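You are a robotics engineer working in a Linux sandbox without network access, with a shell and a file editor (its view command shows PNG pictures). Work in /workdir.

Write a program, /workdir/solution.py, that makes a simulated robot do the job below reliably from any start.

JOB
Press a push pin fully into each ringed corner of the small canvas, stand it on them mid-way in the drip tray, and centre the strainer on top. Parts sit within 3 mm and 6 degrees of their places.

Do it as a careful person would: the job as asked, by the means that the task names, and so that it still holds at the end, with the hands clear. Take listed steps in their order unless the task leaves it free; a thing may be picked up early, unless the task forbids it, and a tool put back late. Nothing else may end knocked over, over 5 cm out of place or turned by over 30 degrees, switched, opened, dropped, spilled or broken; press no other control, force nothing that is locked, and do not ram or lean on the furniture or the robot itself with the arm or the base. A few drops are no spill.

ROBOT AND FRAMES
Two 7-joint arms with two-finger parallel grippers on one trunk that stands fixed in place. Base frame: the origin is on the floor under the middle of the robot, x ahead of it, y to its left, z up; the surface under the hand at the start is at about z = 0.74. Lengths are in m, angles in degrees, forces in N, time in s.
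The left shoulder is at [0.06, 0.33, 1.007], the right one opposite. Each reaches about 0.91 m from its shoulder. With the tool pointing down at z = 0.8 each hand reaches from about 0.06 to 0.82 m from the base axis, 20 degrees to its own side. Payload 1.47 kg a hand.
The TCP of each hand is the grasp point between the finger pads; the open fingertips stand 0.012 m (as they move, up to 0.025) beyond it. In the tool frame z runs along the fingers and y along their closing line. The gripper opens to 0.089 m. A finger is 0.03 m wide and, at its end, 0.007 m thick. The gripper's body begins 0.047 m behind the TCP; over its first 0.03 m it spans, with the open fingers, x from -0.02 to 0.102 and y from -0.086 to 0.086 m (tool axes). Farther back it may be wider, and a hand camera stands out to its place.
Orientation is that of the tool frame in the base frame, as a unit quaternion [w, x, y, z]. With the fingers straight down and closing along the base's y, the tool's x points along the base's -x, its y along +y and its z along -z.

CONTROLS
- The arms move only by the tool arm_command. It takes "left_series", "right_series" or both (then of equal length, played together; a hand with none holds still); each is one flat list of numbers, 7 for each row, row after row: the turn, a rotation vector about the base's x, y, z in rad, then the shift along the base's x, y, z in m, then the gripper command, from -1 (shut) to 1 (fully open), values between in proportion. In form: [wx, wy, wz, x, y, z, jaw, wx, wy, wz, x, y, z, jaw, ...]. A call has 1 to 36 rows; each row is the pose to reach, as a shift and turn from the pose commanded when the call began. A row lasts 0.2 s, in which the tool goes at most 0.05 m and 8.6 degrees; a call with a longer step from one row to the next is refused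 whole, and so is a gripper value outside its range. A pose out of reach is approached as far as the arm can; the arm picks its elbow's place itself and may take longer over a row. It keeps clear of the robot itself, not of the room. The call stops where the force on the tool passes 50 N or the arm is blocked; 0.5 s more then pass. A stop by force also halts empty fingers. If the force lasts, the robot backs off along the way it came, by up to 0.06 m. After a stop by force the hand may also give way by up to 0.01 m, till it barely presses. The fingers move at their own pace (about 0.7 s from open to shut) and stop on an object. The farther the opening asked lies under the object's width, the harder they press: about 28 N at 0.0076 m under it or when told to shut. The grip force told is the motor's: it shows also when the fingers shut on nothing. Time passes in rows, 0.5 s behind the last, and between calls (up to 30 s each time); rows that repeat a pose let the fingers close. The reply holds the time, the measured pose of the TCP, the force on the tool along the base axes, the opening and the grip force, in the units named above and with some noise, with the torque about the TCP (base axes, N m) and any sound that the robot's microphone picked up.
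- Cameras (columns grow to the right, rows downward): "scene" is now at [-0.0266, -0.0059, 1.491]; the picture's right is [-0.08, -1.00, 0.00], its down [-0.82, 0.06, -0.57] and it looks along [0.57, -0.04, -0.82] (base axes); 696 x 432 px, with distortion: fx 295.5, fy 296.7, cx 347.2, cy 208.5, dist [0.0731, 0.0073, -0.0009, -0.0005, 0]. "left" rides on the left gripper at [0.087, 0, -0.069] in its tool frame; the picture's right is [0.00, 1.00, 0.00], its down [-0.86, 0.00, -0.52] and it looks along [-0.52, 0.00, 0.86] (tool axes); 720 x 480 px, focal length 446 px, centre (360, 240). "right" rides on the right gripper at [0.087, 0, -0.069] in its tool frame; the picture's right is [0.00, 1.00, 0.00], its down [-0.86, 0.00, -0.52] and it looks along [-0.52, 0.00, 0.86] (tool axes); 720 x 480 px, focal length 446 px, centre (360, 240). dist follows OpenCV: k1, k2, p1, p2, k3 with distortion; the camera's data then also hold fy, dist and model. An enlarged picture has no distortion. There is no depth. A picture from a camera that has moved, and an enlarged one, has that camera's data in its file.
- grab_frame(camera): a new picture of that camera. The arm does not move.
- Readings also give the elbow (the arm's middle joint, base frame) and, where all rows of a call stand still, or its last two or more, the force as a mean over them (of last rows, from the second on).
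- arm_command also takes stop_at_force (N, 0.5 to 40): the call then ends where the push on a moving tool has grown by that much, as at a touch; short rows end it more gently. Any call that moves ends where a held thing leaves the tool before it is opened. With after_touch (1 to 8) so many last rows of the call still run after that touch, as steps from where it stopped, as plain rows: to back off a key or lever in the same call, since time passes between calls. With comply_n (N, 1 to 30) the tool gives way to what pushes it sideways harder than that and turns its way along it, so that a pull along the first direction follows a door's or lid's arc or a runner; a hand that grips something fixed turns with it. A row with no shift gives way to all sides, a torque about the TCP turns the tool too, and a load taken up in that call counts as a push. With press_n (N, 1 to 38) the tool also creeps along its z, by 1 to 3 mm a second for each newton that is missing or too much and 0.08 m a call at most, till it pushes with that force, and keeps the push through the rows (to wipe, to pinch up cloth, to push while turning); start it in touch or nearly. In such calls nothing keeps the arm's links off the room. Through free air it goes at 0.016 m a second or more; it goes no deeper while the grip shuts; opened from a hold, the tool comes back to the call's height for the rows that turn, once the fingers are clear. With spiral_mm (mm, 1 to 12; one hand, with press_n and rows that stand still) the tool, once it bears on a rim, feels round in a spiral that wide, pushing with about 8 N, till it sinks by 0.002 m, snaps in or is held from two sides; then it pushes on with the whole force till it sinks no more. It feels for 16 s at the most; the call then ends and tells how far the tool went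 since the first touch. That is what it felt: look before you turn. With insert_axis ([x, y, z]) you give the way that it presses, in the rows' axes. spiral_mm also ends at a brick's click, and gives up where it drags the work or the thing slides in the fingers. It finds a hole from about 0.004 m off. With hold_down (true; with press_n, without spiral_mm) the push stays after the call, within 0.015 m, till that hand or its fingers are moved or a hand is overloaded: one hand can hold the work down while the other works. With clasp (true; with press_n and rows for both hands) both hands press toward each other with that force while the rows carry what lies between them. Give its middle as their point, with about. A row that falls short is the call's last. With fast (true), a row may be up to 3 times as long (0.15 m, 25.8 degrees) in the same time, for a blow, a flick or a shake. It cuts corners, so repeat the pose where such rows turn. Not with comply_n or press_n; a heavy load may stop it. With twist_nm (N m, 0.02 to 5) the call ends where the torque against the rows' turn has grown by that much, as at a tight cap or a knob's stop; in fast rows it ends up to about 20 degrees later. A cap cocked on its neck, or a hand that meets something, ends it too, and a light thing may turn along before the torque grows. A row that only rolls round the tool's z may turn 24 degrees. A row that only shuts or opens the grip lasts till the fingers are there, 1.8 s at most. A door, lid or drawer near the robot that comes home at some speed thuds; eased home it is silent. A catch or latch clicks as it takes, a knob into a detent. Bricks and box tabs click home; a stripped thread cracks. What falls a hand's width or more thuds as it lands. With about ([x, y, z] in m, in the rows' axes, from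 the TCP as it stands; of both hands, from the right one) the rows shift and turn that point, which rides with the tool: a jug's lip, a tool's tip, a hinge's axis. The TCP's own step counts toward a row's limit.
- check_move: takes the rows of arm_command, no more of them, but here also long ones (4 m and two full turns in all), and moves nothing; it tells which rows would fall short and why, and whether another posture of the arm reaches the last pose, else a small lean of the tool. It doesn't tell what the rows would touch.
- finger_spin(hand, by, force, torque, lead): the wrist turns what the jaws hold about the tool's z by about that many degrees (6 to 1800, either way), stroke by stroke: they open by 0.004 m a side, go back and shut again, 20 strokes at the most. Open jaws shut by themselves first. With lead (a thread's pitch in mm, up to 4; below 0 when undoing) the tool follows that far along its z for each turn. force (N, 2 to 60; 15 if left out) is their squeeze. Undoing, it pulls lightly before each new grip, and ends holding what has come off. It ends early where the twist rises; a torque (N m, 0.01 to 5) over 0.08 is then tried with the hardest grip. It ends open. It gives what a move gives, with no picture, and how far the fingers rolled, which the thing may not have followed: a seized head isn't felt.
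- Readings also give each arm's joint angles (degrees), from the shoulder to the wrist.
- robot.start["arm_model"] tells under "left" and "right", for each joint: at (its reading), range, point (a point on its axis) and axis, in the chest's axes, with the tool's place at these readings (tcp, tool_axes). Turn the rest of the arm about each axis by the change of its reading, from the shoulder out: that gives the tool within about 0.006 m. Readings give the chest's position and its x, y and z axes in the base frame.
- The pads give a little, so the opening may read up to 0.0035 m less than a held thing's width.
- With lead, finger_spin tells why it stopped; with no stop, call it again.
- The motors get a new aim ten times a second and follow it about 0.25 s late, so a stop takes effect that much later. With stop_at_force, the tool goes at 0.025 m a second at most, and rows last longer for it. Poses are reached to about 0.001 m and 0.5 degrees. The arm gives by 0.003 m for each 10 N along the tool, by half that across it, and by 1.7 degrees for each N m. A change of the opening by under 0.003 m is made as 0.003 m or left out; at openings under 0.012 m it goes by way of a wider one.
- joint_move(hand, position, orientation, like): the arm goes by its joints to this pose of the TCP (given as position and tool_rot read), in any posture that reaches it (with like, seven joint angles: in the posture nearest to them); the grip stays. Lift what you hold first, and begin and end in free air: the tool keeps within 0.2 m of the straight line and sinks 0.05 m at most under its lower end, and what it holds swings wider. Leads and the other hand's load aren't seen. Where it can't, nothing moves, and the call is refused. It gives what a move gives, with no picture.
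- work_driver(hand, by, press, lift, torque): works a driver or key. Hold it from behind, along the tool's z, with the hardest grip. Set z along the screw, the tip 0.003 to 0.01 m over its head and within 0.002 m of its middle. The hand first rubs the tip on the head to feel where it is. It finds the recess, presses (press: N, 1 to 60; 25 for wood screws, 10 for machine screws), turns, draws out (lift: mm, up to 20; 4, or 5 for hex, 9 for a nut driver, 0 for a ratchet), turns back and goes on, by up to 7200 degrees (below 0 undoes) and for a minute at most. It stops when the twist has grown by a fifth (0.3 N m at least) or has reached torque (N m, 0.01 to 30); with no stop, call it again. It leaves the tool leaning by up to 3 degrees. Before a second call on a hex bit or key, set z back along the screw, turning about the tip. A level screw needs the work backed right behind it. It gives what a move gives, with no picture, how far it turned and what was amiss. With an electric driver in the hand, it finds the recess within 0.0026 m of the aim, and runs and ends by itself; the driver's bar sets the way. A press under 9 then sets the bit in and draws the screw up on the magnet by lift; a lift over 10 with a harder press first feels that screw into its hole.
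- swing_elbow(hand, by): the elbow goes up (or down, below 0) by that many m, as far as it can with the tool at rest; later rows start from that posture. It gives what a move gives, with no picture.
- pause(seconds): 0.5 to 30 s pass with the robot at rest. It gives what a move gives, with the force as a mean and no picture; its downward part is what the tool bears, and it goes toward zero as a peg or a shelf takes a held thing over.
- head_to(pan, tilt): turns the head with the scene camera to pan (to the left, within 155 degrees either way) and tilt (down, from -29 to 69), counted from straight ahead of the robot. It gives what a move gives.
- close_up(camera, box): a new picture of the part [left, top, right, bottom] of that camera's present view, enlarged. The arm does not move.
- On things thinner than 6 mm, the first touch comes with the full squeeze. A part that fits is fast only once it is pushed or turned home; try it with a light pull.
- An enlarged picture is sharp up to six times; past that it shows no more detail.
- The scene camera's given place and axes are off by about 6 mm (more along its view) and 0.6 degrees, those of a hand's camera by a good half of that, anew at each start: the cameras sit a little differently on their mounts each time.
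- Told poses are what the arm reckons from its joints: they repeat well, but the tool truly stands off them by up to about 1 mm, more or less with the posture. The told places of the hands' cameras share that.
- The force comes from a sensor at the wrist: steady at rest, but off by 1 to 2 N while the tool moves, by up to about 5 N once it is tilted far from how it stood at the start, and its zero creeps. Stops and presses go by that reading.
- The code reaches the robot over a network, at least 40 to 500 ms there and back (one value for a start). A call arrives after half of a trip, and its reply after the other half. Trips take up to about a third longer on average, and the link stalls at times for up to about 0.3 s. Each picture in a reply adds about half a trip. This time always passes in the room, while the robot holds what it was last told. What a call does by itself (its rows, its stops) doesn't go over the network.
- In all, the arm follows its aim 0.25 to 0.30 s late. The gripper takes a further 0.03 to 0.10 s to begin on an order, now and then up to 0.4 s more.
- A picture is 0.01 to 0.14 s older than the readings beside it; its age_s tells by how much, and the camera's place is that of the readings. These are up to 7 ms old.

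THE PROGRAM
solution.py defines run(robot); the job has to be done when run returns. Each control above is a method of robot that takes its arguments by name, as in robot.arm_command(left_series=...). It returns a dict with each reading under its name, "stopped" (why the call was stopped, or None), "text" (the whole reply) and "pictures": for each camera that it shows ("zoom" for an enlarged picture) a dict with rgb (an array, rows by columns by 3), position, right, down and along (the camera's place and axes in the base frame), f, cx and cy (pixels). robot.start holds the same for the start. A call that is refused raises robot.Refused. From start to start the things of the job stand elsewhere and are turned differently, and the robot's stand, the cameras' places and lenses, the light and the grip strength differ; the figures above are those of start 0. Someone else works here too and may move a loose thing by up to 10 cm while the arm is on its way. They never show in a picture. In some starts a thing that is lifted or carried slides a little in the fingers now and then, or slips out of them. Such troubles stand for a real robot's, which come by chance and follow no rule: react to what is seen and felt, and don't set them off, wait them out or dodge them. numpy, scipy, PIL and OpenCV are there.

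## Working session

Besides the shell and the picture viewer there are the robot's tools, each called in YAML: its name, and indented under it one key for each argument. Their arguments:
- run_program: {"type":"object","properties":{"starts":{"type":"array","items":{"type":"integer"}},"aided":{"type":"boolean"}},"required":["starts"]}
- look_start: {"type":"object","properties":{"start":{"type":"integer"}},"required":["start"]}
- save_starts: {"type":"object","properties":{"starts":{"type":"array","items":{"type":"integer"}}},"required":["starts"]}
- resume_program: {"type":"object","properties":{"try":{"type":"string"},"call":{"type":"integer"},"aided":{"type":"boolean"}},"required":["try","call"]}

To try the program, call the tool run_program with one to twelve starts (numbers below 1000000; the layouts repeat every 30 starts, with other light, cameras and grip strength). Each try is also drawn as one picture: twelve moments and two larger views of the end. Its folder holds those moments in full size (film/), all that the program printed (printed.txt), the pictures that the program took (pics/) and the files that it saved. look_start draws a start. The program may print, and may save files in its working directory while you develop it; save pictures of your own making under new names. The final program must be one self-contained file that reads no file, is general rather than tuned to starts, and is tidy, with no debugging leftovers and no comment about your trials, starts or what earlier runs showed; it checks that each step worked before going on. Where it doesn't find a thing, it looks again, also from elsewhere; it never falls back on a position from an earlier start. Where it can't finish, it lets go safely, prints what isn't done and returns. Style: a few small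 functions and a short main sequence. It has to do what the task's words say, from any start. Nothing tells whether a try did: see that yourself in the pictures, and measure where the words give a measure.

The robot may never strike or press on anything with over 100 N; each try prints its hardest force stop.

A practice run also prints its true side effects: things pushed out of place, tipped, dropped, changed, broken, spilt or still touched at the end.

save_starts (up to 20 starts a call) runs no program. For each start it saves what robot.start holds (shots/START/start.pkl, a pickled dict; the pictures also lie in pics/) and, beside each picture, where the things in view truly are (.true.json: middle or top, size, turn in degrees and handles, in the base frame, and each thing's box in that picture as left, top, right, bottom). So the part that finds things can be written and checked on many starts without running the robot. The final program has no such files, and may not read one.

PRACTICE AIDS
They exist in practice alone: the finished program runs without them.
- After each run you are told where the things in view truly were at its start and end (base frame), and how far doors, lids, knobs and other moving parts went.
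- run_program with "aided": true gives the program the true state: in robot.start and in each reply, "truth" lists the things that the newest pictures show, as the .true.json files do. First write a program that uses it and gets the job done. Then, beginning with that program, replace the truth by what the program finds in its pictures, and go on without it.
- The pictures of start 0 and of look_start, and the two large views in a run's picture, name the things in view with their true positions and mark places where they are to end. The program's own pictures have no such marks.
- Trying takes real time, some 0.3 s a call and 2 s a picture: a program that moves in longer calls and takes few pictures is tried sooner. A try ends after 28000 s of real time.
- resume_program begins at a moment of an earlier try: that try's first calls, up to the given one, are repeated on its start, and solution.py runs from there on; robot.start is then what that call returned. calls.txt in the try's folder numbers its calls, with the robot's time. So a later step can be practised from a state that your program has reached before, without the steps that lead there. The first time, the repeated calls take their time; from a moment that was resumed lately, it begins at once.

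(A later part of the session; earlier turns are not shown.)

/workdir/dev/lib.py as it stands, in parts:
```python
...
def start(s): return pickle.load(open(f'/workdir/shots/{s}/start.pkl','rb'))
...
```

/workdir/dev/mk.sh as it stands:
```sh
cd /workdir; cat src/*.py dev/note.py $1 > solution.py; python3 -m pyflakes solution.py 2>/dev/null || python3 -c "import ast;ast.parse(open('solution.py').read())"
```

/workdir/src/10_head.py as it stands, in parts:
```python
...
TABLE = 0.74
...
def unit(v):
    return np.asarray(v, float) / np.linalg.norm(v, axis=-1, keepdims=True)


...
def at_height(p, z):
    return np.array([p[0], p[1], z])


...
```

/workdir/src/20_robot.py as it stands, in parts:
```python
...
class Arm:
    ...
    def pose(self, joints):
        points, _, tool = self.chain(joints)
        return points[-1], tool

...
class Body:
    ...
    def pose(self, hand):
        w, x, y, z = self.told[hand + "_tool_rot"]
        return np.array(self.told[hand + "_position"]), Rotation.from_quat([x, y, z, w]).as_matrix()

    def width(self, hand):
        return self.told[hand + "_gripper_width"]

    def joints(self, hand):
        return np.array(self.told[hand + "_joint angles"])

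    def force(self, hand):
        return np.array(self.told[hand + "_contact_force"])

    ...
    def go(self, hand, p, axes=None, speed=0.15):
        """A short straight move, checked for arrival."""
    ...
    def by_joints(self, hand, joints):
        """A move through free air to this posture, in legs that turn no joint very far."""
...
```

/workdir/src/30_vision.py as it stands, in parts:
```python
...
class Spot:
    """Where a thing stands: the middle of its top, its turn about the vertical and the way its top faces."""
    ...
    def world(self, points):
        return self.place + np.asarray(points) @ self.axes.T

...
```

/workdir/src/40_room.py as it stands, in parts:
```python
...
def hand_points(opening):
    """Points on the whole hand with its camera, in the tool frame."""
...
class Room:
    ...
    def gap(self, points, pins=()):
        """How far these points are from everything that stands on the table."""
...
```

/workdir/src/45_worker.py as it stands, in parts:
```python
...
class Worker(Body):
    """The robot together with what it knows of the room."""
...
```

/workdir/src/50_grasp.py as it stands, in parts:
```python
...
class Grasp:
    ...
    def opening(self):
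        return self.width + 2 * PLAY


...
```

resume_program:
  try: "055_start73"
  call: 290
  aided: true

```text
start 73: the program ran to its end; ended at 456 s after 13 calls; force stops 0; side effects: none; picture: runs/062_start73/film.png
truly, at the start (base frame, m): small white canvas middle [0.398, -0.054, 0.748], turned -2.0 degrees; pouring strainer middle [0.654, -0.144, 0.757], turned -173.0 degrees; large push pin middle [0.413, -0.151, 0.747], turned 106.0 degrees; large push pin middle [0.477, 0.153, 0.747], turned -146.0 degrees; large push pin middle [0.45, 0.167, 0.747], turned 126.0 degrees; large push pin middle [0.525, 0.119, 0.751], turned -178.0 degrees; cork block middle [0.385, 0.097, 0.75], turned 0.0 degrees; canvas leaflet middle [0.523, 0.318, 0.873], turned -2.0 degrees; drip tray middle [0.605, 0.052, 0.747], turned 0.0 degrees
truly, at the end (base frame, m): small white canvas middle [0.402, -0.05, 0.748], turned -3.0 degrees; pouring strainer middle [0.654, -0.144, 0.757], turned -173.0 degrees; large push pin middle [0.343, 0.014, 0.762], turned -25.0 degrees; large push pin middle [0.477, 0.153, 0.747], turned -146.0 degrees; large push pin middle [0.45, 0.167, 0.747], turned 126.0 degrees; large push pin middle [0.338, -0.109, 0.762], turned -18.0 degrees; cork block middle [0.385, 0.097, 0.75], turned 0.0 degrees; canvas leaflet middle [0.523, 0.318, 0.873], turned -2.0 degrees; drip tray middle [0.606, 0.052, 0.747], turned 0.0 degrees; long divider middle [0.855, 0.071, 0.775], turned 0.0 degrees; short divider middle [0.855, 0.039, 0.775], turned 0.0 degrees
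[0.2, -34.0, -0.2, 125.7, -0.1, 88.4, 0.2] [([0.523, 0.318, 0.873], -2.0, [0.42, 0.193, 0.265], 0)]
[  3.6 -30.    0.7 130.3  -9.8  76.9  14.5] [ 0.6 -0.5 -0.2] [([0.523, 0.318, 0.873], -2.0, [0.42, 0.193, 0.265], 0)]
[  7.4 -26.2   1.4 135.1 -19.8  65.2  29.4] [ 0.9 -0.1 -0.1] [([0.523, 0.318, 0.873], -2.0, [0.42, 0.193, 0.265], 0)]
[ 11.8 -22.    1.6 139.6 -30.1  54.1  44.8] [ 0.6  0.3 -0.1] [([0.523, 0.318, 0.873], -2.0, [0.42, 0.193, 0.265], 0)]
[ 15.7 -17.9   2.3 144.2 -40.2  42.7  59.7] [0.8 0.1 0. ] [([0.523, 0.318, 0.873], -2.0, [0.42, 0.193, 0.265], 0)]
[ 20.  -14.3   2.4 149.2 -50.4  30.9  74.5] [ 1.   0.2 -0.2] [([0.523, 0.318, 0.873], -2.0, [0.42, 0.193, 0.265], 0)]
[ 20.1 -10.4   6.9 154.  -59.6  19.1  89. ] [ 0.8  0.3 -0.4] [([0.523, 0.318, 0.873], -2.0, [0.42, 0.193, 0.265], 0)]
```

```bash
cd /workdir && ls runs/062_start73 runs/062_start73/film; cat runs/062_start73/calls.txt | tail -16
```

```text
runs/062_start73:
a0.png
a1.png
a2.png
a3.png
a4.png
a5.png
a6.png
calls.txt
film
film.png
log.txt
pics
printed.txt
solution.py

runs/062_start73/film:
00_444s.png
01_446s.png
02_446s.png
03_448s.png
04_449s.png
05_451s.png
06_451s.png
07_453s.png
08_454s.png
09_456s.png
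10_456s.png
11_456s.png
288 442.6 s arm_command
289 443.8 s arm_command
290 445.8 s joint_move
291 446.0 s grab_frame
292 447.5 s joint_move
293 447.7 s grab_frame
294 449.1 s joint_move
295 449.4 s grab_frame
296 450.8 s joint_move
297 451.0 s grab_frame
298 452.4 s joint_move
299 452.7 s grab_frame
300 454.1 s joint_move
301 454.3 s grab_frame
302 455.8 s joint_move
303 456.0 s grab_frame
```

View /workdir/runs/062_start73/film.png

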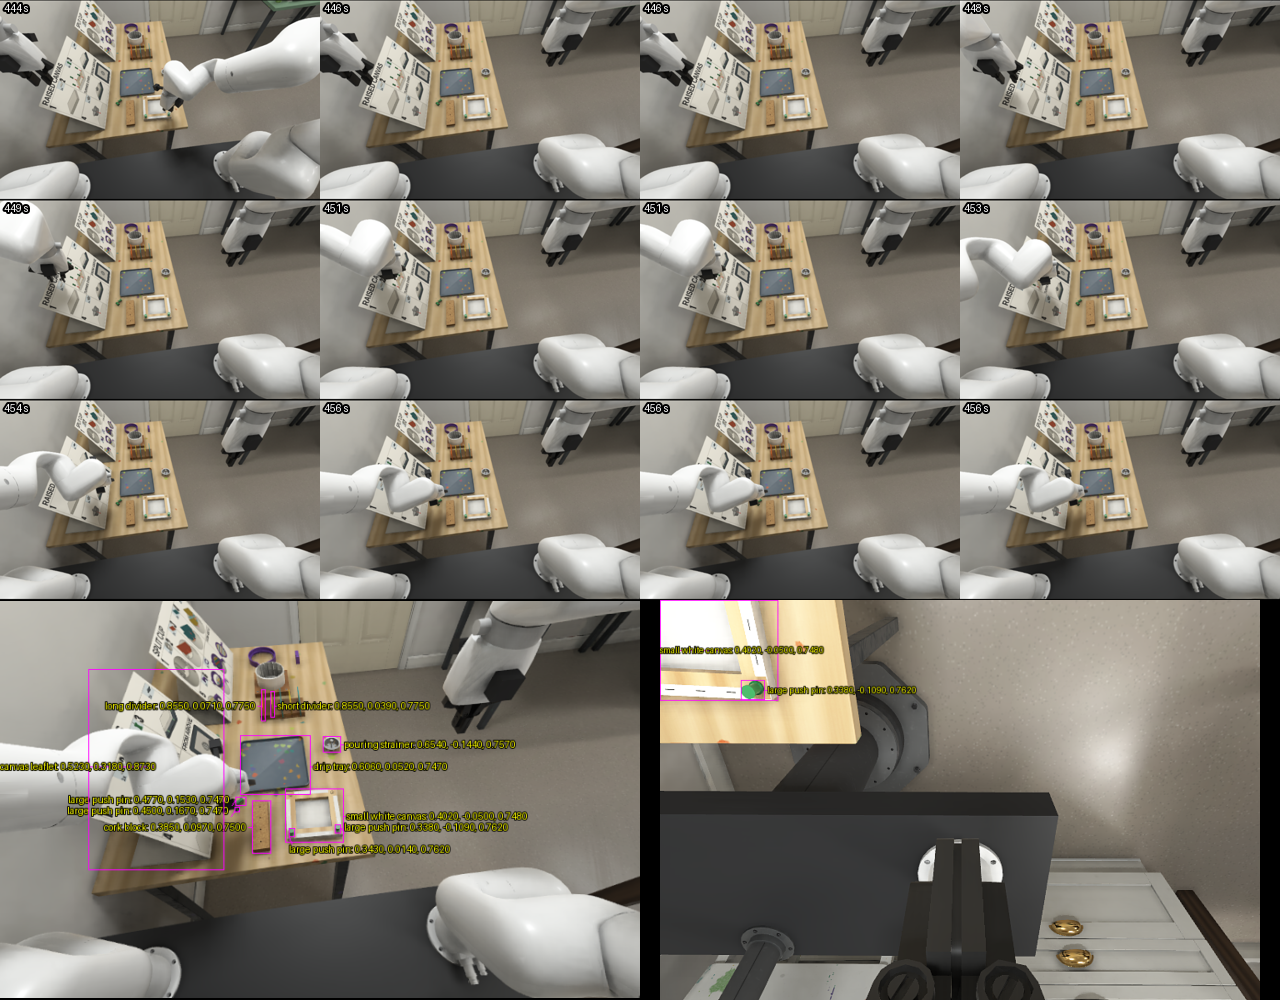

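```bash
cd /workdir && cat > dev/f22.py <<'EOF'

def run(robot):
    s = _pk.load(open('/workdir/shots/13/start.pkl', 'rb'))
    for k in ('arm_model',): robot.start.setdefault(k, s[k])
    w = Worker(robot)
    def leaf(save=None):
        q = robot.grab_frame(camera='scene'); tr = q['truth']
        return [(t['centre'], t['yaw']) for t in (tr['things'] if isinstance(tr, dict) else tr) if 'leaflet' in t['name'] or 'pin' in t['name']]
    print(robot.start['left_joint angles'], w.width('left'), leaf())
    a = w.joints('left'); b = np.array([24.3, -10.3, 2.4, 153.9, -60.6, 19.3, 89.4])
    for j in (b, a, b, a):
        w.by_joints('left', j)
        print(w.told['text'][:600])
        print(w.joints('left'), w.force('left'), leaf())
EOF
sh dev/mk.sh dev/f22.py; grep -n "" runs/055_start73/log.txt | sed -n 18,34p | cut -c1-260
```

```text
18:[210 340s r334] grasp left collar 15.8 Pin([556.   88.4 751.5],[-0.37 -0.93  0.03]) 0
19:[228 366s r356] held left Pin([-6.7  0.3 17.9],[ 1.    0.03 -0.01]) 0.61
20:[238 383s r371] held right Pin([-1.8  0.9 38. ],[0. 0. 1.]) 0.62
21:[255 406s r392] press 11.6/0.0 10.7/-0.4 8.4/0.1 7.9/1.5 7.1/2.6 6.1/4.1 6.0/5.6 4.9/8.8 4.7/9.4 4.5/11.3 3.9/13.0 3.7/15.5 3.0/18.2 -0.1/13.6S -0.6/14.9 -0.7/18.9 -1.1/21.1
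22:[282 437s r423] press 8.3/0.0 6.4/0.3 5.4/0.4 3.5/0.5 2.5/0.1 0.1/0.5 -0.5/0.8 -0.6/4.2 -0.7/5.6 -0.8/7.1 -0.9/11.4 -1.0/12.4 -1.1/16.2 -1.2/18.1 -1.2/20.1 -1.4/24.1 -1.5/26.3 -1.6/29.9 -1.7/32.6
23:[293 448s r438] refresh Spot([603.7  52.9],0.3) Spot([398.5 -54.2],87.7) Spot([381.7  99.1],-0.1) [] [] []
24:[295 452s r442] grasp right body 10.0 Pin([480.  149.2 747.5],[ 0.58 -0.81  0.03]) 1
25:[318 489s r475] grasp left collar 15.8 Pin([554.7   4.6 751.5],[-0.82 -0.56  0.03]) 0
26:[337 518s r508] held left Pin([-8.2  0.3 17.6],[ 1.   -0.04  0.01]) 0.59
27:[347 535s r528] held right Pin([-0.7  1.4 36.9],[0.01 0.01 1.  ]) 0.64
28:[365 559s r561] press 12.4/0.0 10.0/-0.5 8.9/0.0 7.6/1.7 7.2/2.4 6.3/3.9 5.6/5.0 5.4/6.8 4.8/9.6 4.6/10.1 3.9/11.8 3.5/14.1 3.2/16.5 2.8/17.9 -0.3/14.1S -1.1/14.9 -1.2/18.6 -2.0/20.4
29:[393 591s r601] press 7.5/0.0 6.4/0.4 4.5/0.1 3.4/0.2 2.4/0.3 0.4/0.3 -0.7/2.1 -0.7/3.9 -0.8/6.1 -0.9/9.3 -1.0/11.3 -1.0/14.4 -1.0/15.4 -1.2/18.7 -1.2/20.1 -1.3/22.4 -1.4/24.9 -1.5/27.2 -1.7/29.9 -1.7/31.2
30:[406 607s r619] grasp left collar 15.8 Pin([433.2 164.8 747.5],[-0.73 -0.69  0.03]) 0
31:[422 632s r645] held left Pin([-6.8  0.1 17.8],[ 1.   -0.02 -0.02]) 0.6
32:[444 666s r685] held right Pin([-1.1  1.4 37.3],[0.01 0.02 1.  ]) 0.64
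33:[466 695s r716] press 12.5/0.0 11.3/0.6 9.1/0.4 8.5/1.3 7.8/3.1 6.9/4.3 6.4/5.1 6.1/6.7 5.8/8.5 5.0/10.5 4.8/10.9 4.1/14.2 3.7/16.3 3.5/17.0 3.2/18.0 3.0/19.3 -1.0/16.0S -1.2/18.7 -1.8/20.7
34:[497 733s r757] press 8.6/0.0 6.8/0.1 5.8/0.1 3.6/0.1 2.5/-0.3 0.6/-0.2 -0.4/-0.1 -0.8/1.6 -0.9/4.8 -1.0/6.3 -1.1/9.6 -1.1/11.1 -1.2/12.3 -1.2/14.6 -1.3/15.8 -1.3/19.4 -1.3/20.3 -1.4/23.4 -1.5/24.4 -1.5/26.3 -1.6/28.5 -1.6/30.3
```

resume_program:
  try: "055_start73"
  call: 290
  aided: true

```text
start 73: the program ran to its end; ended at 459 s after 9 calls; force stops 0; side effects: none; picture: runs/063_start73/film.png
truly, at the start (base frame, m): small white canvas middle [0.398, -0.054, 0.748], turned -2.0 degrees; pouring strainer middle [0.654, -0.144, 0.757], turned -173.0 degrees; large push pin middle [0.413, -0.151, 0.747], turned 106.0 degrees; large push pin middle [0.477, 0.153, 0.747], turned -146.0 degrees; large push pin middle [0.45, 0.167, 0.747], turned 126.0 degrees; large push pin middle [0.525, 0.119, 0.751], turned -178.0 degrees; cork block middle [0.385, 0.097, 0.75], turned 0.0 degrees; canvas leaflet middle [0.523, 0.318, 0.873], turned -2.0 degrees; drip tray middle [0.605, 0.052, 0.747], turned 0.0 degrees
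truly, at the end (base frame, m): small white canvas middle [0.402, -0.05, 0.748], turned -3.0 degrees; pouring strainer middle [0.654, -0.144, 0.757], turned -173.0 degrees; large push pin middle [0.343, 0.014, 0.762], turned -25.0 degrees; large push pin middle [0.477, 0.153, 0.747], turned -146.0 degrees; large push pin middle [0.45, 0.167, 0.747], turned 126.0 degrees; large push pin middle [0.338, -0.109, 0.762], turned -18.0 degrees; canvas leaflet middle [0.526, 0.387, 0.873], turned -5.0 degrees; cork block middle [0.385, 0.097, 0.75], turned 0.0 degrees
([0.523, 0.318, 0.873], -2.0)]
time_s: 452.0
left_position: [0.36, 0.3307, 1.0998]
left_tool_rot: [-0.002, 1.0, 0.001, 0.0]
left_contact_force: [0.7, 0.1, -0.5]
left_torque: [-0.04, 0.1, -0.01]
left_gripper_width: 0.0297
left_finger_force: 0.0
left_joint angles: [0.1, -34.2, 0.0, 125.8, -0.2, 88.3, 0.2]
left_elbow: [-0.0609, 0.33, 1.2789]
right_position: [0.3608, -0.3299, 1.1]
right_tool_rot: [0.0, 1.0, 0.0, 0.002]
right_contact_force: [0.2, 0.6, 0.2]
right_torque: [-0.1, 0.03, 0.01]
right_gripper_width: 0.0
right_finger_force: 22.8
right_joint angles: [0.1, -34.1, -0.1, 125.8, 0.0, 88.1, 0.1]
right_elbow: [-0.0611, -0.3302
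[  0.1 -34.2   0.  125.8  -0.2  88.3   0.2] [ 0.7  0.1 -0.5] [([0.343, 0.014, 0.762], -25.0), ([0.477, 0.153, 0.747], -146.0), ([0.45, 0.167, 0.747], 126.0), ([0.338, -0.109, 0.762], -18.0), ([0.526, 0.387, 0.873], -5.0)]
time_s: 455.1
left_position: [0.4347, 0.1524, 0.8645]
left_tool_rot: [-0.021, 0.96, 0.061, 0.271]
left_contact_force: [0.8, 0.2, -0.2]
left_torque: [-0.04, 0.09, -0.01]
left_gripper_width: 0.0297
left_finger_force: 0.0
left_joint angles: [22.2, -10.3, 4.6, 153.9, -60.6, 19.1, 89.4]
left_elbow: [0.0581, 0.3261, 1.3052]
right_position: [0.3608, -0.33, 1.1]
right_tool_rot: [0.0, 1.0, 0.0, 0.002]
right_contact_force: [0.2, 0.5, 0.4]
right_torque: [-0.09, 0.03, -0.01]
right_gripper_width: 0.0
right_finger_force: 23.0
right_joint angles: [0.1, -34.1, -0.1, 125.8, 0.0, 88.1, 0.1]
right_elbow: [-0.061
[ 22.2 -10.3   4.6 153.9 -60.6  19.1  89.4] [ 0.8  0.2 -0.2] [([0.343, 0.014, 0.762], -25.0), ([0.477, 0.153, 0.747], -146.0), ([0.45, 0.167, 0.747], 126.0), ([0.338, -0.109, 0.762], -18.0), ([0.526, 0.387, 0.873], -5.0)]
time_s: 458.1
left_position: [0.3593, 0.3298, 1.1003]
left_tool_rot: [0.0, 1.0, 0.0, 0.003]
left_contact_force: [0.2, -0.1, -0.3]
left_torque: [0.0, 0.04, -0.02]
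left_gripper_width: 0.0297
left_finger_force: 0.1
left_joint angles: [0.3, -34.5, -0.2, 126.0, -0.1, 88.1, 0.1]
left_elbow: [-0.0629, 0.331, 1.2781]
right_position: [0.3608, -0.3299, 1.1]
right_tool_rot: [0.0, 1.0, 0.0, 0.002]
right_contact_force: [0.1, 0.4, -0.1]
right_torque: [-0.07, 0.02, 0.0]
right_gripper_width: 0.0
right_finger_force: 22.0
right_joint angles: [0.1, -34.1, -0.1, 125.8, 0.0, 88.1, 0.1]
right_elbow: [-0.0611, -0.33
[  0.3 -34.5  -0.2 126.   -0.1  88.1   0.1] [ 0.2 -0.1 -0.3] [([0.343, 0.014, 0.762], -25.0), ([0.477, 0.153, 0.747], -146.0), ([0.45, 0.167, 0.747], 126.0), ([0.338, -0.109, 0.762], -18.0), ([0.526, 0.387, 0.873], -5.0)]
```

```bash
cd /workdir && grep -v "^right_\|^left_torque\|^left_finger\|^left_tool" runs/063_start73/printed.txt | cut -c1-330; tail -10 runs/063_start73/calls.txt
```

```text
[0.2, -34.0, -0.2, 125.7, -0.1, 88.4, 0.2] 0.0297 [([0.343, 0.014, 0.762], -25.0), ([0.477, 0.153, 0.747], -146.0), ([0.45, 0.167, 0.747], 126.0), ([0.338, -0.109, 0.762], -18.0), ([0.523, 0.318, 0.873], -2.0)]
time_s: 448.9
left_position: [0.4337, 0.152, 0.8646]
left_contact_force: [0.9, 0.1, -0.2]
left_gripper_width: 0.0297
left_joint angles: [23.5, -10.4, 3.4, 154.0, -60.4, 19.3, 89.2]
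left_elbow: [0.0581, 0.3278, 1.3049]
[ 23.5 -10.4   3.4 154.  -60.4  19.3  89.2] [ 0.9  0.1 -0.2] [([0.343, 0.014, 0.762], -25.0), ([0.477, 0.153, 0.747], -146.0), ([0.338, -0.109, 0.762], -18.0), ([0.523, 0.318, 0.873], -2.0)]
time_s: 452.0
left_position: [0.36, 0.3307, 1.0998]
left_contact_force: [0.7, 0.1, -0.5]
left_gripper_width: 0.0297
left_joint angles: [0.1, -34.2, 0.0, 125.8, -0.2, 88.3, 0.2]
left_elbow: [-0.0609, 0.33, 1.2789]
[  0.1 -34.2   0.  125.8  -0.2  88.3   0.2] [ 0.7  0.1 -0.5] [([0.343, 0.014, 0.762], -25.0), ([0.477, 0.153, 0.747], -146.0), ([0.45, 0.167, 0.747], 126.0), ([0.338, -0.109, 0.762], -18.0), ([0.526, 0.387, 0.873], -5.0)]
time_s: 455.1
left_position: [0.4347, 0.1524, 0.8645]
left_contact_force: [0.8, 0.2, -0.2]
left_gripper_width: 0.0297
left_joint angles: [22.2, -10.3, 4.6, 153.9, -60.6, 19.1, 89.4]
left_elbow: [0.0581, 0.3261, 1.3052]
[ 22.2 -10.3   4.6 153.9 -60.6  19.1  89.4] [ 0.8  0.2 -0.2] [([0.343, 0.014, 0.762], -25.0), ([0.477, 0.153, 0.747], -146.0), ([0.45, 0.167, 0.747], 126.0), ([0.338, -0.109, 0.762], -18.0), ([0.526, 0.387, 0.873], -5.0)]
time_s: 458.1
left_position: [0.3593, 0.3298, 1.1003]
left_contact_force: [0.2, -0.1, -0.3]
left_gripper_width: 0.0297
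left_joint angles: [0.3, -34.5, -0.2, 126.0, -0.1, 88.1, 0.1]
left_elbow: [-0.0629, 0.331, 1.2781]
[  0.3 -34.5  -0.2 126.   -0.1  88.1   0.1] [ 0.2 -0.1 -0.3] [([0.343, 0.014, 0.762], -25.0), ([0.477, 0.153, 0.747], -146.0), ([0.45, 0.167, 0.747], 126.0), ([0.338, -0.109, 0.762], -18.0), ([0.526, 0.387, 0.873], -5.0)]
290 445.8 s joint_move
291 446.0 s grab_frame
292 448.9 s joint_move
293 449.1 s grab_frame
294 452.0 s joint_move
295 452.2 s grab_frame
296 455.1 s joint_move
297 455.3 s grab_frame
298 458.1 s joint_move
299 458.4 s grab_frame
```

View /workdir/runs/063_start73/film.png

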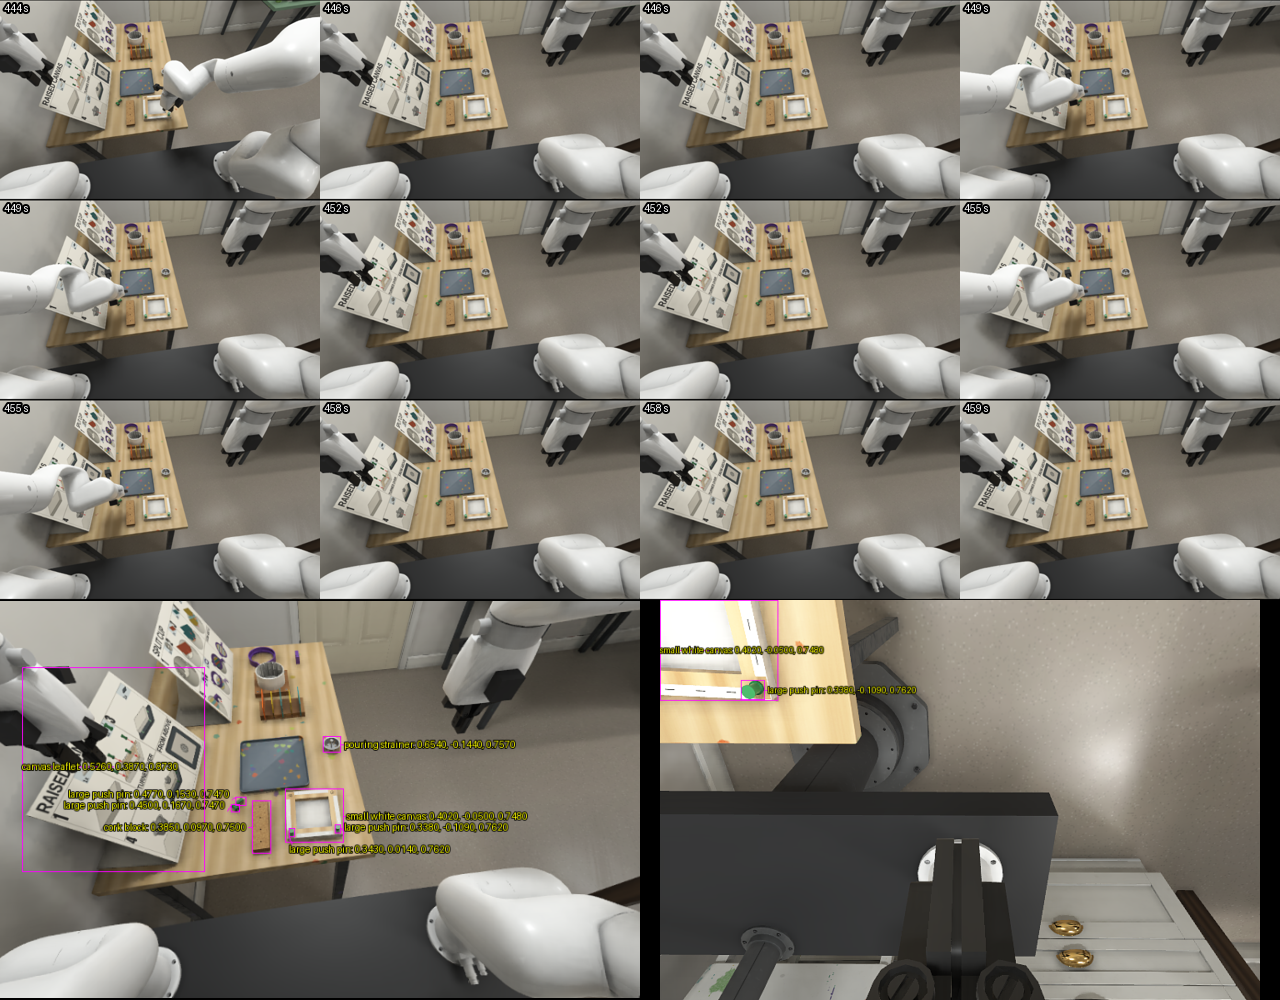

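```bash
cd /workdir && cat > dev/f22.py <<'EOF'

def run(robot):
    s = _pk.load(open('/workdir/shots/13/start.pkl', 'rb'))
    for k in ('arm_model',): robot.start.setdefault(k, s[k])
    w = Worker(robot)
    def leaf(save=None):
        q = robot.grab_frame(camera='scene'); tr = q['truth']
        return [(t['centre'], t['yaw']) for t in (tr['things'] if isinstance(tr, dict) else tr) if 'leaflet' in t['name']]
    a = w.joints('left'); b = np.array([24.3, -10.3, 2.4, 153.9, -60.6, 19.3, 89.4])
    for n in (6, 3, 2, 1, 1):
        for p, q in ((a, b), (b, a)):
            for j in np.linspace(p, q, n + 1)[1:]:
                w.by_joints('left', j)
            print(n, w.told['time_s'], w.joints('left'), w.force('left'), leaf())
EOF
sh dev/mk.sh dev/f22.py
```

```text
(no output)
```

resume_program:
  try: "055_start73"
  call: 290
  aided: true

```text
start 73: the program ran to its end; ended at 493 s after 36 calls; force stops 0; side effects: none; picture: runs/064_start73/film.png
truly, at the start (base frame, m): small white canvas middle [0.398, -0.054, 0.748], turned -2.0 degrees; pouring strainer middle [0.654, -0.144, 0.757], turned -173.0 degrees; large push pin middle [0.413, -0.151, 0.747], turned 106.0 degrees; large push pin middle [0.477, 0.153, 0.747], turned -146.0 degrees; large push pin middle [0.45, 0.167, 0.747], turned 126.0 degrees; large push pin middle [0.525, 0.119, 0.751], turned -178.0 degrees; cork block middle [0.385, 0.097, 0.75], turned 0.0 degrees; canvas leaflet middle [0.523, 0.318, 0.873], turned -2.0 degrees; drip tray middle [0.605, 0.052, 0.747], turned 0.0 degrees
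truly, at the end (base frame, m): small white canvas middle [0.402, -0.05, 0.748], turned -3.0 degrees; pouring strainer middle [0.654, -0.144, 0.757], turned -173.0 degrees; large push pin middle [0.343, 0.014, 0.762], turned -25.0 degrees; large push pin middle [0.477, 0.153, 0.747], turned -146.0 degrees; large push pin middle [0.45, 0.167, 0.747], turned 126.0 degrees; large push pin middle [0.338, -0.109, 0.762], turned -18.0 degrees; canvas leaflet middle [0.523, 0.318, 0.873], turned -2.0 degrees; cork block middle [0.385, 0.097, 0.75], turned 0.0 degrees
6 453.4 [ 19.8 -10.3   7.2 154.  -59.8  18.9  89.3] [ 0.9  0.  -0.5] [([0.523, 0.318, 0.873], -2.0)]
6 461.5 [  0.2 -34.   -0.1 125.7  -0.2  88.5   0.1] [0.3 0.2 0.2] [([0.523, 0.318, 0.873], -2.0)]
3 466.7 [ 22.1 -10.4   4.7 154.  -60.6  19.1  89.6] [1.1 0.  0. ] [([0.523, 0.318, 0.873], -2.0)]
3 471.7 [  0.4 -34.   -0.3 125.8  -0.2  88.4   0.2] [ 0.5  0.5 -0.1] [([0.523, 0.318, 0.873], -2.0)]
2 475.8 [ 23.1 -10.5   3.7 154.1 -60.7  19.2  89.7] [1.  0.5 0.1] [([0.523, 0.318, 0.873], -2.0)]
2 479.9 [  0.3 -34.1  -0.1 125.7  -0.2  88.5   0.2] [ 0.4 -0.5 -0.4] [([0.523, 0.318, 0.873], -2.0)]
1 483.0 [ 21.8 -10.4   4.8 154.1 -60.4  18.7  89.2] [ 0.9  0.2 -0.4] [([0.523, 0.318, 0.873], -2.0)]
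1 486.1 [  0.4 -34.   -0.4 125.6  -0.1  88.4   0. ] [ 0.2 -0.1  0.2] [([0.523, 0.318, 0.873], -2.0)]
1 489.2 [ 22.  -10.3   4.9 153.9 -60.7  19.2  89.7] [1.1 0.1 0. ] [([0.523, 0.318, 0.873], -2.0)]
1 492.3 [  0.4 -34.   -0.5 125.7   0.   88.5   0.3] [ 0.2 -0.2 -0.1] [([0.523, 0.318, 0.873], -2.0)]
```

```bash
cd /workdir && cat > dev/f22.py <<'EOF'

def run(robot):
    s = _pk.load(open('/workdir/shots/13/start.pkl', 'rb'))
    for k in ('arm_model',): robot.start.setdefault(k, s[k])
    w = Worker(robot)
    def leaf(save=None):
        q = robot.grab_frame(camera='scene'); tr = q['truth']
        return [(t['centre'], t['yaw']) for t in (tr['things'] if isinstance(tr, dict) else tr) if 'leaflet' in t['name']]
    leaf()
    a = w.joints('left'); b = np.array([24.3, -10.3, 2.4, 153.9, -60.6, 19.3, 89.4])
    for j in (b, a) * 12:
        w.by_joints('left', j)
        print(w.told['time_s'], w.joints('left'), w.force('left'), leaf())
EOF
sh dev/mk.sh dev/f22.py
```

```text
(no output)
```

resume_program:
  try: "055_start73"
  call: 290
  aided: true

```text
start 73: the program ran to its end; ended at 522 s after 49 calls; force stops 0; side effects: none; picture: runs/065_start73/film.png
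truly, at the start (base frame, m): small white canvas middle [0.398, -0.054, 0.748], turned -2.0 degrees; pouring strainer middle [0.654, -0.144, 0.757], turned -173.0 degrees; large push pin middle [0.413, -0.151, 0.747], turned 106.0 degrees; large push pin middle [0.477, 0.153, 0.747], turned -146.0 degrees; large push pin middle [0.45, 0.167, 0.747], turned 126.0 degrees; large push pin middle [0.525, 0.119, 0.751], turned -178.0 degrees; cork block middle [0.385, 0.097, 0.75], turned 0.0 degrees; canvas leaflet middle [0.523, 0.318, 0.873], turned -2.0 degrees; drip tray middle [0.605, 0.052, 0.747], turned 0.0 degrees
truly, at the end (base frame, m): small white canvas middle [0.402, -0.05, 0.748], turned -3.0 degrees; pouring strainer middle [0.654, -0.144, 0.757], turned -173.0 degrees; large push pin middle [0.343, 0.014, 0.762], turned -25.0 degrees; large push pin middle [0.477, 0.153, 0.747], turned -146.0 degrees; large push pin middle [0.45, 0.167, 0.747], turned 126.0 degrees; large push pin middle [0.338, -0.109, 0.762], turned -18.0 degrees; canvas leaflet middle [0.524, 0.384, 0.873], turned -5.0 degrees; cork block middle [0.385, 0.097, 0.75], turned 0.0 degrees
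448.9 [ 22.4 -10.3   4.6 153.8 -60.7  19.5  90. ] [ 1.   0.2 -0.6] [([0.523, 0.318, 0.873], -2.0)]
452.0 [  0.1 -34.3  -0.1 125.9  -0.1  88.2   0.1] [ 0.5 -0.1 -0.3] [([0.524, 0.384, 0.873], -5.0)]
455.0 [ 22.6 -10.4   4.4 154.  -59.4  19.4  88.7] [0.8 0.3 0. ] [([0.524, 0.384, 0.873], -5.0)]
458.1 [  0.3 -34.1  -0.1 125.7  -0.2  88.4   0.4] [0.2 0.  0. ] [([0.524, 0.384, 0.873], -5.0)]
461.3 [ 22.4 -10.2   4.7 153.8 -59.4  19.5  88.7] [ 0.7  0.2 -0.1] [([0.524, 0.384, 0.873], -5.0)]
464.4 [  0.2 -34.2  -0.2 125.9  -0.1  88.2   0.2] [ 0.7 -0.1 -0.2] [([0.524, 0.384, 0.873], -5.0)]
467.5 [ 21.3 -10.4   5.5 154.  -60.1  19.1  88.9] [1.1 0.2 0.3] [([0.524, 0.384, 0.873], -5.0)]
470.6 [  0.3 -34.2  -0.1 125.7  -0.2  88.4   0.5] [0.4 0.1 0. ] [([0.524, 0.384, 0.873], -5.0)]
473.8 [ 21.7 -10.2   5.2 153.8 -60.1  19.4  89.3] [ 0.8  0.3 -0.1] [([0.524, 0.384, 0.873], -5.0)]
476.9 [ -1.2 -34.1   0.8 125.8   0.4  88.3  -0.5] [ 0.4  0.  -0.1] [([0.524, 0.384, 0.873], -5.0)]
480.0 [ 22.6 -10.3   4.3 153.8 -59.7  19.4  88.8] [ 0.9  0.  -0.1] [([0.524, 0.384, 0.873], -5.0)]
483.3 [  0.2 -33.9  -0.1 125.6  -0.2  88.5   0.3] [ 0.4  0.3 -0.4] [([0.524, 0.384, 0.873], -5.0)]
486.4 [ 22.2 -10.5   4.6 154.1 -60.5  19.   89.4] [0.9 0.3 0. ] [([0.524, 0.384, 0.873], -5.0)]
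489.5 [  0.4 -34.3  -0.2 125.9  -0.3  88.2   0.4] [ 0.4  0.3 -0.2] [([0.524, 0.384, 0.873], -5.0)]
492.6 [ 21.4 -10.3   5.2 153.9 -60.1  19.   89. ] [ 1.   0.1 -0.1] [([0.524, 0.384, 0.873], -5.0)]
495.7 [  0.1 -34.    0.  125.6  -0.2  88.4   0.3] [0.3 0.1 0. ] [([0.524, 0.384, 0.873], -5.0)]
499.1 [ 21.2 -10.4   5.6 154.  -59.7  19.   89. ] [ 0.9  0.1 -0.2] [([0.524, 0.384, 0.873], -5.0)]
502.2 [  0.2 -34.3  -0.2 125.9  -0.1  88.2   0.2] [0.4 0.2 0. ] [([0.524, 0.384, 0.873], -5.0)]
505.3 [ 21.4 -10.4   5.3 154.1 -60.3  18.8  89.3] [ 0.7  0.2 -0.2] [([0.524, 0.384, 0.873], -5.0)]
508.4 [  0.4 -34.   -0.3 125.7  -0.2  88.5   0.3] [0.5 0.1 0. ] [([0.524, 0.384, 0.873], -5.0)]
511.8 [ 22.  -10.4   4.7 154.  -59.8  19.1  88.9] [0.9 0.  0. ] [([0.524, 0.384, 0.873], -5.0)]
515.3 [  0.3 -33.9  -0.2 125.5  -0.2  88.6   0.2] [0.4 0.  0.3] [([0.524, 0.384, 0.873], -5.0)]
518.4 [ 22.1 -10.3   4.8 153.8 -59.7  19.3  88.9] [ 0.5  0.2 -0.5] [([0.524, 0.384, 0.873], -5.0)]
521.5 [  0.1 -34.2  -0.1 125.8  -0.1  88.4   0.2] [0.7 0.1 0. ] [([0.524, 0.384, 0.873], -5.0)]
```

```bash
cd /workdir && cat > dev/f22.py <<'EOF'

def run(robot):
    s = _pk.load(open('/workdir/shots/13/start.pkl', 'rb'))
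    for k in ('arm_model',): robot.start.setdefault(k, s[k])
    w = Worker(robot)
    def leaf(save=None):
        q = robot.grab_frame(camera='scene'); tr = q['truth']
        return [(t['centre'], t['yaw']) for t in (tr['things'] if isinstance(tr, dict) else tr) if 'leaflet' in t['name']]
    leaf()
    a = w.joints('left'); b = np.array([24.3, -10.3, 2.4, 153.9, -60.6, 19.3, 89.4]); up = np.array([0, -20, 0, 0, 0, 0, 0])
    for j in (b, b + up, a + up, a, b, a, b, a):
        w.by_joints('left', j)
        print(w.told['time_s'], w.joints('left'), w.force('left'), leaf(), [l for l in w.told['text'].split('\n') if 'heard' in l])
EOF
sh dev/mk.sh dev/f22.py
```

```text
(no output)
```

resume_program:
  try: "055_start73"
  call: 290
  aided: true

```text
start 73: the program ran to its end; ended at 468 s after 17 calls; force stops 0; side effects: none; picture: runs/066_start73/film.png
truly, at the start (base frame, m): small white canvas middle [0.398, -0.054, 0.748], turned -2.0 degrees; pouring strainer middle [0.654, -0.144, 0.757], turned -173.0 degrees; large push pin middle [0.413, -0.151, 0.747], turned 106.0 degrees; large push pin middle [0.477, 0.153, 0.747], turned -146.0 degrees; large push pin middle [0.45, 0.167, 0.747], turned 126.0 degrees; large push pin middle [0.525, 0.119, 0.751], turned -178.0 degrees; cork block middle [0.385, 0.097, 0.75], turned 0.0 degrees; canvas leaflet middle [0.523, 0.318, 0.873], turned -2.0 degrees; drip tray middle [0.605, 0.052, 0.747], turned 0.0 degrees
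truly, at the end (base frame, m): small white canvas middle [0.402, -0.05, 0.748], turned -3.0 degrees; pouring strainer middle [0.654, -0.144, 0.757], turned -173.0 degrees; large push pin middle [0.343, 0.014, 0.762], turned -25.0 degrees; large push pin middle [0.477, 0.153, 0.747], turned -146.0 degrees; large push pin middle [0.45, 0.167, 0.747], turned 126.0 degrees; large push pin middle [0.338, -0.109, 0.762], turned -18.0 degrees; canvas leaflet middle [0.525, 0.334, 0.873], turned -5.0 degrees; cork block middle [0.385, 0.097, 0.75], turned 0.0 degrees
448.9 [ 22.4 -10.3   4.6 153.8 -60.7  19.5  90. ] [ 1.   0.2 -0.6] [([0.523, 0.318, 0.873], -2.0)] []
450.6 [ 21.7 -30.6   4.7 154.2 -59.1  18.3  88.4] [ 0.9  0.2 -0.1] [([0.523, 0.318, 0.873], -2.0)] []
453.7 [  0.2 -54.1  -0.1 125.7  -0.2  88.4   0.2] [0.8 0.  0.2] [([0.523, 0.318, 0.873], -2.0)] []
455.4 [  0.3 -34.   -0.3 125.6  -0.1  88.5   0.2] [ 0.5 -0.7  0.2] [([0.523, 0.318, 0.873], -2.0)] []
458.6 [ 22.3 -10.3   4.7 153.9 -59.7  19.4  88.9] [ 1.   0.3 -0.1] [([0.523, 0.318, 0.873], -2.0)] []
461.7 [  0.2 -34.3  -0.3 125.9  -0.1  88.1  -0.1] [ 0.1 -0.1 -0.5] [([0.523, 0.318, 0.873], -2.0)] []
464.8 [ 22.5 -10.2   4.4 153.8 -60.5  19.4  89.6] [ 0.8  0.1 -0.1] [([0.525, 0.334, 0.873], -5.0)] []
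467.9 [  0.5 -34.2  -0.3 125.9  -0.3  88.3   0.2] [-0.2 -0.1  0.1] [([0.525, 0.334, 0.873], -5.0)] []
```

```bash
cd /workdir && cat > dev/f22.py <<'EOF'

def run(robot):
    s = _pk.load(open('/workdir/shots/13/start.pkl', 'rb'))
    for k in ('arm_model',): robot.start.setdefault(k, s[k])
    w = Worker(robot); w.opening['left'] = w.width('left')
    w.room.leaflet = Spot(np.array([.5196, .2216, TABLE]), -2.0)
    def leaf(save=None):
        q = robot.grab_frame(camera='scene'); tr = q['truth']
        return [(t['centre'], t['yaw']) for t in (tr['things'] if isinstance(tr, dict) else tr) if 'leaflet' in t['name']]
    first = leaf()
    a = w.joints('left'); b = np.array([24.3, -10.3, 2.4, 153.9, -60.6, 19.3, 89.4])
    for f in (.15, .3, .42):
        w.by_joints('left', a + f * (b - a))
    n = unit([0, .265, -.193])
    for k in range(14):
        p, A = w.pose('left'); H = p + hand_points(.03) @ A.T
        l = leaf()
        print(p, round(1e3 * w.room.gap(H).min(), 1), w.force('left'), l)
        if l != first: break
        w.go('left', p + .004 * n, speed=.02)
    w.go('left', p - .04 * n, speed=.05)
EOF
sh dev/mk.sh dev/f22.py
```

```text
(no output)
```

resume_program:
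  try: "055_start73"
  call: 290
  aided: true

```text
start 73: the program ran to its end; ended at 457 s after 12 calls; force stops 0; side effects: none; picture: runs/067_start73/film.png
truly, at the start (base frame, m): small white canvas middle [0.398, -0.054, 0.748], turned -2.0 degrees; pouring strainer middle [0.654, -0.144, 0.757], turned -173.0 degrees; large push pin middle [0.413, -0.151, 0.747], turned 106.0 degrees; large push pin middle [0.477, 0.153, 0.747], turned -146.0 degrees; large push pin middle [0.45, 0.167, 0.747], turned 126.0 degrees; large push pin middle [0.525, 0.119, 0.751], turned -178.0 degrees; cork block middle [0.385, 0.097, 0.75], turned 0.0 degrees; canvas leaflet middle [0.523, 0.318, 0.873], turned -2.0 degrees; drip tray middle [0.605, 0.052, 0.747], turned 0.0 degrees
truly, at the end (base frame, m): small white canvas middle [0.402, -0.05, 0.748], turned -3.0 degrees; pouring strainer middle [0.654, -0.144, 0.757], turned -173.0 degrees; large push pin middle [0.343, 0.014, 0.762], turned -25.0 degrees; large push pin middle [0.477, 0.153, 0.747], turned -146.0 degrees; large push pin middle [0.45, 0.167, 0.747], turned 126.0 degrees; large push pin middle [0.338, -0.109, 0.762], turned -18.0 degrees; canvas leaflet middle [0.522, 0.319, 0.873], turned -2.0 degrees; cork block middle [0.385, 0.097, 0.75], turned 0.0 degrees; drip tray middle [0.606, 0.052, 0.747], turned 0.0 degrees
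[0.4538 0.3287 1.0114] 35.8 [0.4 0.  0. ] [([0.523, 0.318, 0.873], -2.0)]
[0.454  0.3321 1.0093] 31.8 [0.5 0.  0. ] [([0.523, 0.318, 0.873], -2.0)]
[0.4533 0.3355 1.0068] 27.6 [ 0.8  0.  -0.2] [([0.523, 0.318, 0.873], -2.0)]
[0.4541 0.3377 1.0052] 24.9 [ 0.7 -1.3  2.3] [([0.523, 0.319, 0.873], -2.0)]
```

```bash
cd /workdir && cat dev/lib.py | head -40; cat > dev/t48.py <<'EOF'
exec(open('dev/lib.py').read())
import json
ims=[]
for n in (13,0,5,26):
    s=start(n); T=json.load(open(f'shots/{n}/pics/000_scene.true.json'))['things']
    t=[t for t in T if t['name']=='canvas leaflet'][0]; print(n,t)
    sp=Spot(at_height(t['centre'],TABLE),t['yaw']); sp=Spot(sp.world([0,-t['size'][1]/2,0]),t['yaw'])
    P=s['pictures']['scene']; 
    A=np.column_stack([P[k] for k in('right','down','along')])
    def px(X):
        L=(X-np.array(P['position']))@A
        return cv2.projectPoints(L,np.zeros(3),np.zeros(3),np.array([[P['f'],0,P['cx']],[0,P.get('fy',P['f']),P['cy']],[0,0,1]]),np.array(P.get('dist',[0]*5),float))[0][:,0]
    im=cv2.resize(P['rgb'],None,fx=3,fy=3,interpolation=cv2.INTER_CUBIC)
    for d,c in((.19,(255,0,0)),(.15,(0,0,255))):
        X=sp.world([[-.21,0,0],[.21,0,0],[.21,d,.265],[-.21,d,.265]])
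        cv2.polylines(im,[(px(X)*3).astype(np.int32)],True,c,1)
    ims.append(im[100:850,350:1150])
cv2.imwrite('dev/m.png',np.vstack([np.hstack(ims[:2]),np.hstack(ims[2:])])[...,::-1])
EOF
python3 dev/t48.py
```

```text
import glob,pickle,json
for _f in sorted(glob.glob('/workdir/src/*.py')): exec(compile(open(_f).read(),_f,'exec'))
np.set_printoptions(precision=4,suppress=True,linewidth=170)
def start(s): return pickle.load(open(f'/workdir/shots/{s}/start.pkl','rb'))
def loadpic(f):
    p=json.load(open(f[:-4]+'.json')); p={k:np.array(v) if isinstance(v,list) else v for k,v in p.items()}
    p['rgb']=cv2.imread(f)[...,::-1].copy(); return p
def data(run):
    meta,T=pickle.load(open(f'/workdir/runs/{run}/data.pkl','rb'))
    for k,(h,p,at) in meta.items(): p['rgb']=cv2.imdecode(p['rgb'],1)
    return meta,T
def mont(ims,cols,sc=.5,out='/workdir/dev/m.png',names=None):
    o=[]
    for k,i in enumerate(ims):
        i=np.nan_to_num(i)
        if i.ndim==2: i=np.dstack([i]*3)
        i=cv2.resize(np.clip(i,0,255).astype(np.uint8),None,fx=sc,fy=sc,interpolation=cv2.INTER_AREA)
        if names: cv2.putText(i,str(names[k]),(3,14),0,.45,(255,0,0),1)
        o.append(i)
    H=max(i.shape[0] for i in o);W=max(i.shape[1] for i in o)
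    o=[np.pad(i,((0,H-i.shape[0]),(0,W-i.shape[1]),(0,0))) for i in o]
    while len(o)%cols:o.append(o[0]*0)
    cv2.imwrite(out,np.vstack([np.hstack(o[i:i+cols]) for i in range(0,len(o),cols)])[...,::-1])
13 {'name': 'canvas leaflet', 'centre': [0.523, 0.318, 0.873], 'size': [0.42, 0.193, 0.265], 'yaw': -2.0, 'tilt': 0, 'foot_top_z': [0.74, 1.005], 'box': [190, 70, 321, 243]}Traceback (most recent call last):
  File "/workdir/dev/t48.py", line 6, in <module>
    t=[t for t in T if t['name']=='canvas leaflet'][0]; print(n,t)
      ~~~~~~~~~~~~~~~~~~~~~~~~~~~~~~~~~~~~~~~~~~~~~^^^
IndexError: list index out of range
```

View /workdir/dev/m.png

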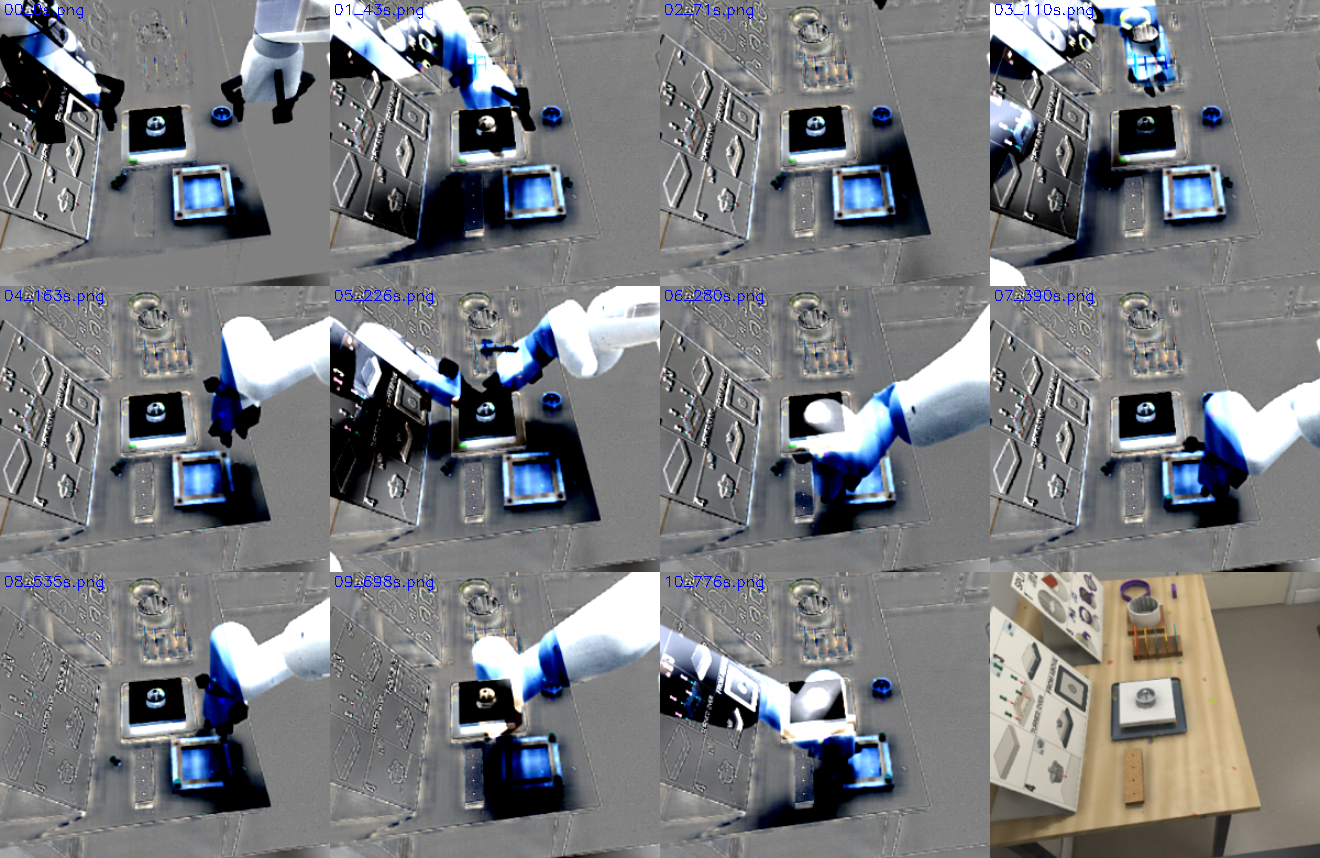

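```bash
cd /workdir && python3 - <<'EOF'
import json,glob
for n in range(30):
    try: T=json.load(open(f'shots/{n}/pics/000_scene.true.json'))['things']
    except Exception as e: print(n,e); continue
    print(n,[(t['name'],t['centre'],t['size'],t['yaw']) for t in T if 'leaflet' in t['name'] or t['size'][2]>0.12])
EOF
```

```text
0 []
1 [('canvas leaflet', [0.518, 0.456, 0.873], [0.42, 0.193, 0.265], -2.0)]
2 [('canvas leaflet', [0.636, 0.345, 0.873], [0.42, 0.193, 0.265], -11.0)]
3 [('canvas leaflet', [0.556, 0.369, 0.873], [0.42, 0.193, 0.265], -5.0)]
4 [('canvas leaflet', [0.808, 0.231, 0.873], [0.42, 0.193, 0.265], -49.0)]
5 [('canvas leaflet', [0.575, 0.361, 0.873], [0.42, 0.193, 0.265], -5.0)]
6 [('canvas leaflet', [0.828, 0.143, 0.873], [0.42, 0.193, 0.265], -58.0)]
7 [('canvas leaflet', [0.602, 0.408, 0.873], [0.42, 0.193, 0.265], 5.0)]
8 [('canvas leaflet', [0.547, 0.35, 0.873], [0.42, 0.193, 0.265], -7.0)]
9 [('canvas leaflet', [0.617, 0.364, 0.873], [0.42, 0.193, 0.265], -3.0)]
10 [('canvas leaflet', [0.547, 0.32, 0.873], [0.42, 0.193, 0.265], 1.0)]
11 [('canvas leaflet', [0.491, 0.376, 0.873], [0.42, 0.193, 0.265], 2.0)]
12 [('canvas leaflet', [0.552, 0.307, 0.873], [0.42, 0.193, 0.265], 1.0)]
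13 [('canvas leaflet', [0.523, 0.318, 0.873], [0.42, 0.193, 0.265], -2.0)]
14 [('canvas leaflet', [0.822, 0.158, 0.873], [0.42, 0.193, 0.265], -42.0)]
15 [('canvas leaflet', [0.814, 0.223, 0.873], [0.42, 0.193, 0.265], -53.0)]
16 [('canvas leaflet', [0.552, 0.407, 0.873], [0.42, 0.193, 0.265], -5.0)]
17 [('canvas leaflet', [0.578, 0.383, 0.873], [0.42, 0.193, 0.265], -2.0)]
18 [('canvas leaflet', [0.501, 0.346, 0.873], [0.42, 0.193, 0.265], 1.0)]
19 [('canvas leaflet', [0.639, 0.395, 0.873], [0.42, 0.193, 0.265], 1.0)]
20 []
21 [('canvas leaflet', [0.842, 0.181, 0.873], [0.42, 0.193, 0.265], -50.0)]
22 [('canvas leaflet', [0.572, 0.378, 0.873], [0.42, 0.193, 0.265], 9.0)]
23 [('canvas leaflet', [0.63, 0.324, 0.873], [0.42, 0.193, 0.265], 1.0)]
24 [('canvas leaflet', [0.812, 0.169, 0.873], [0.42, 0.193, 0.265], -37.0)]
25 [('canvas leaflet', [0.51, 0.373, 0.873], [0.42, 0.193, 0.265], 11.0)]
26 [('canvas leaflet', [0.573, 0.387, 0.873], [0.42, 0.193, 0.265], -3.0)]
27 []
28 [('canvas leaflet', [0.663, 0.388, 0.873], [0.42, 0.193, 0.265], -5.0)]
29 []
```

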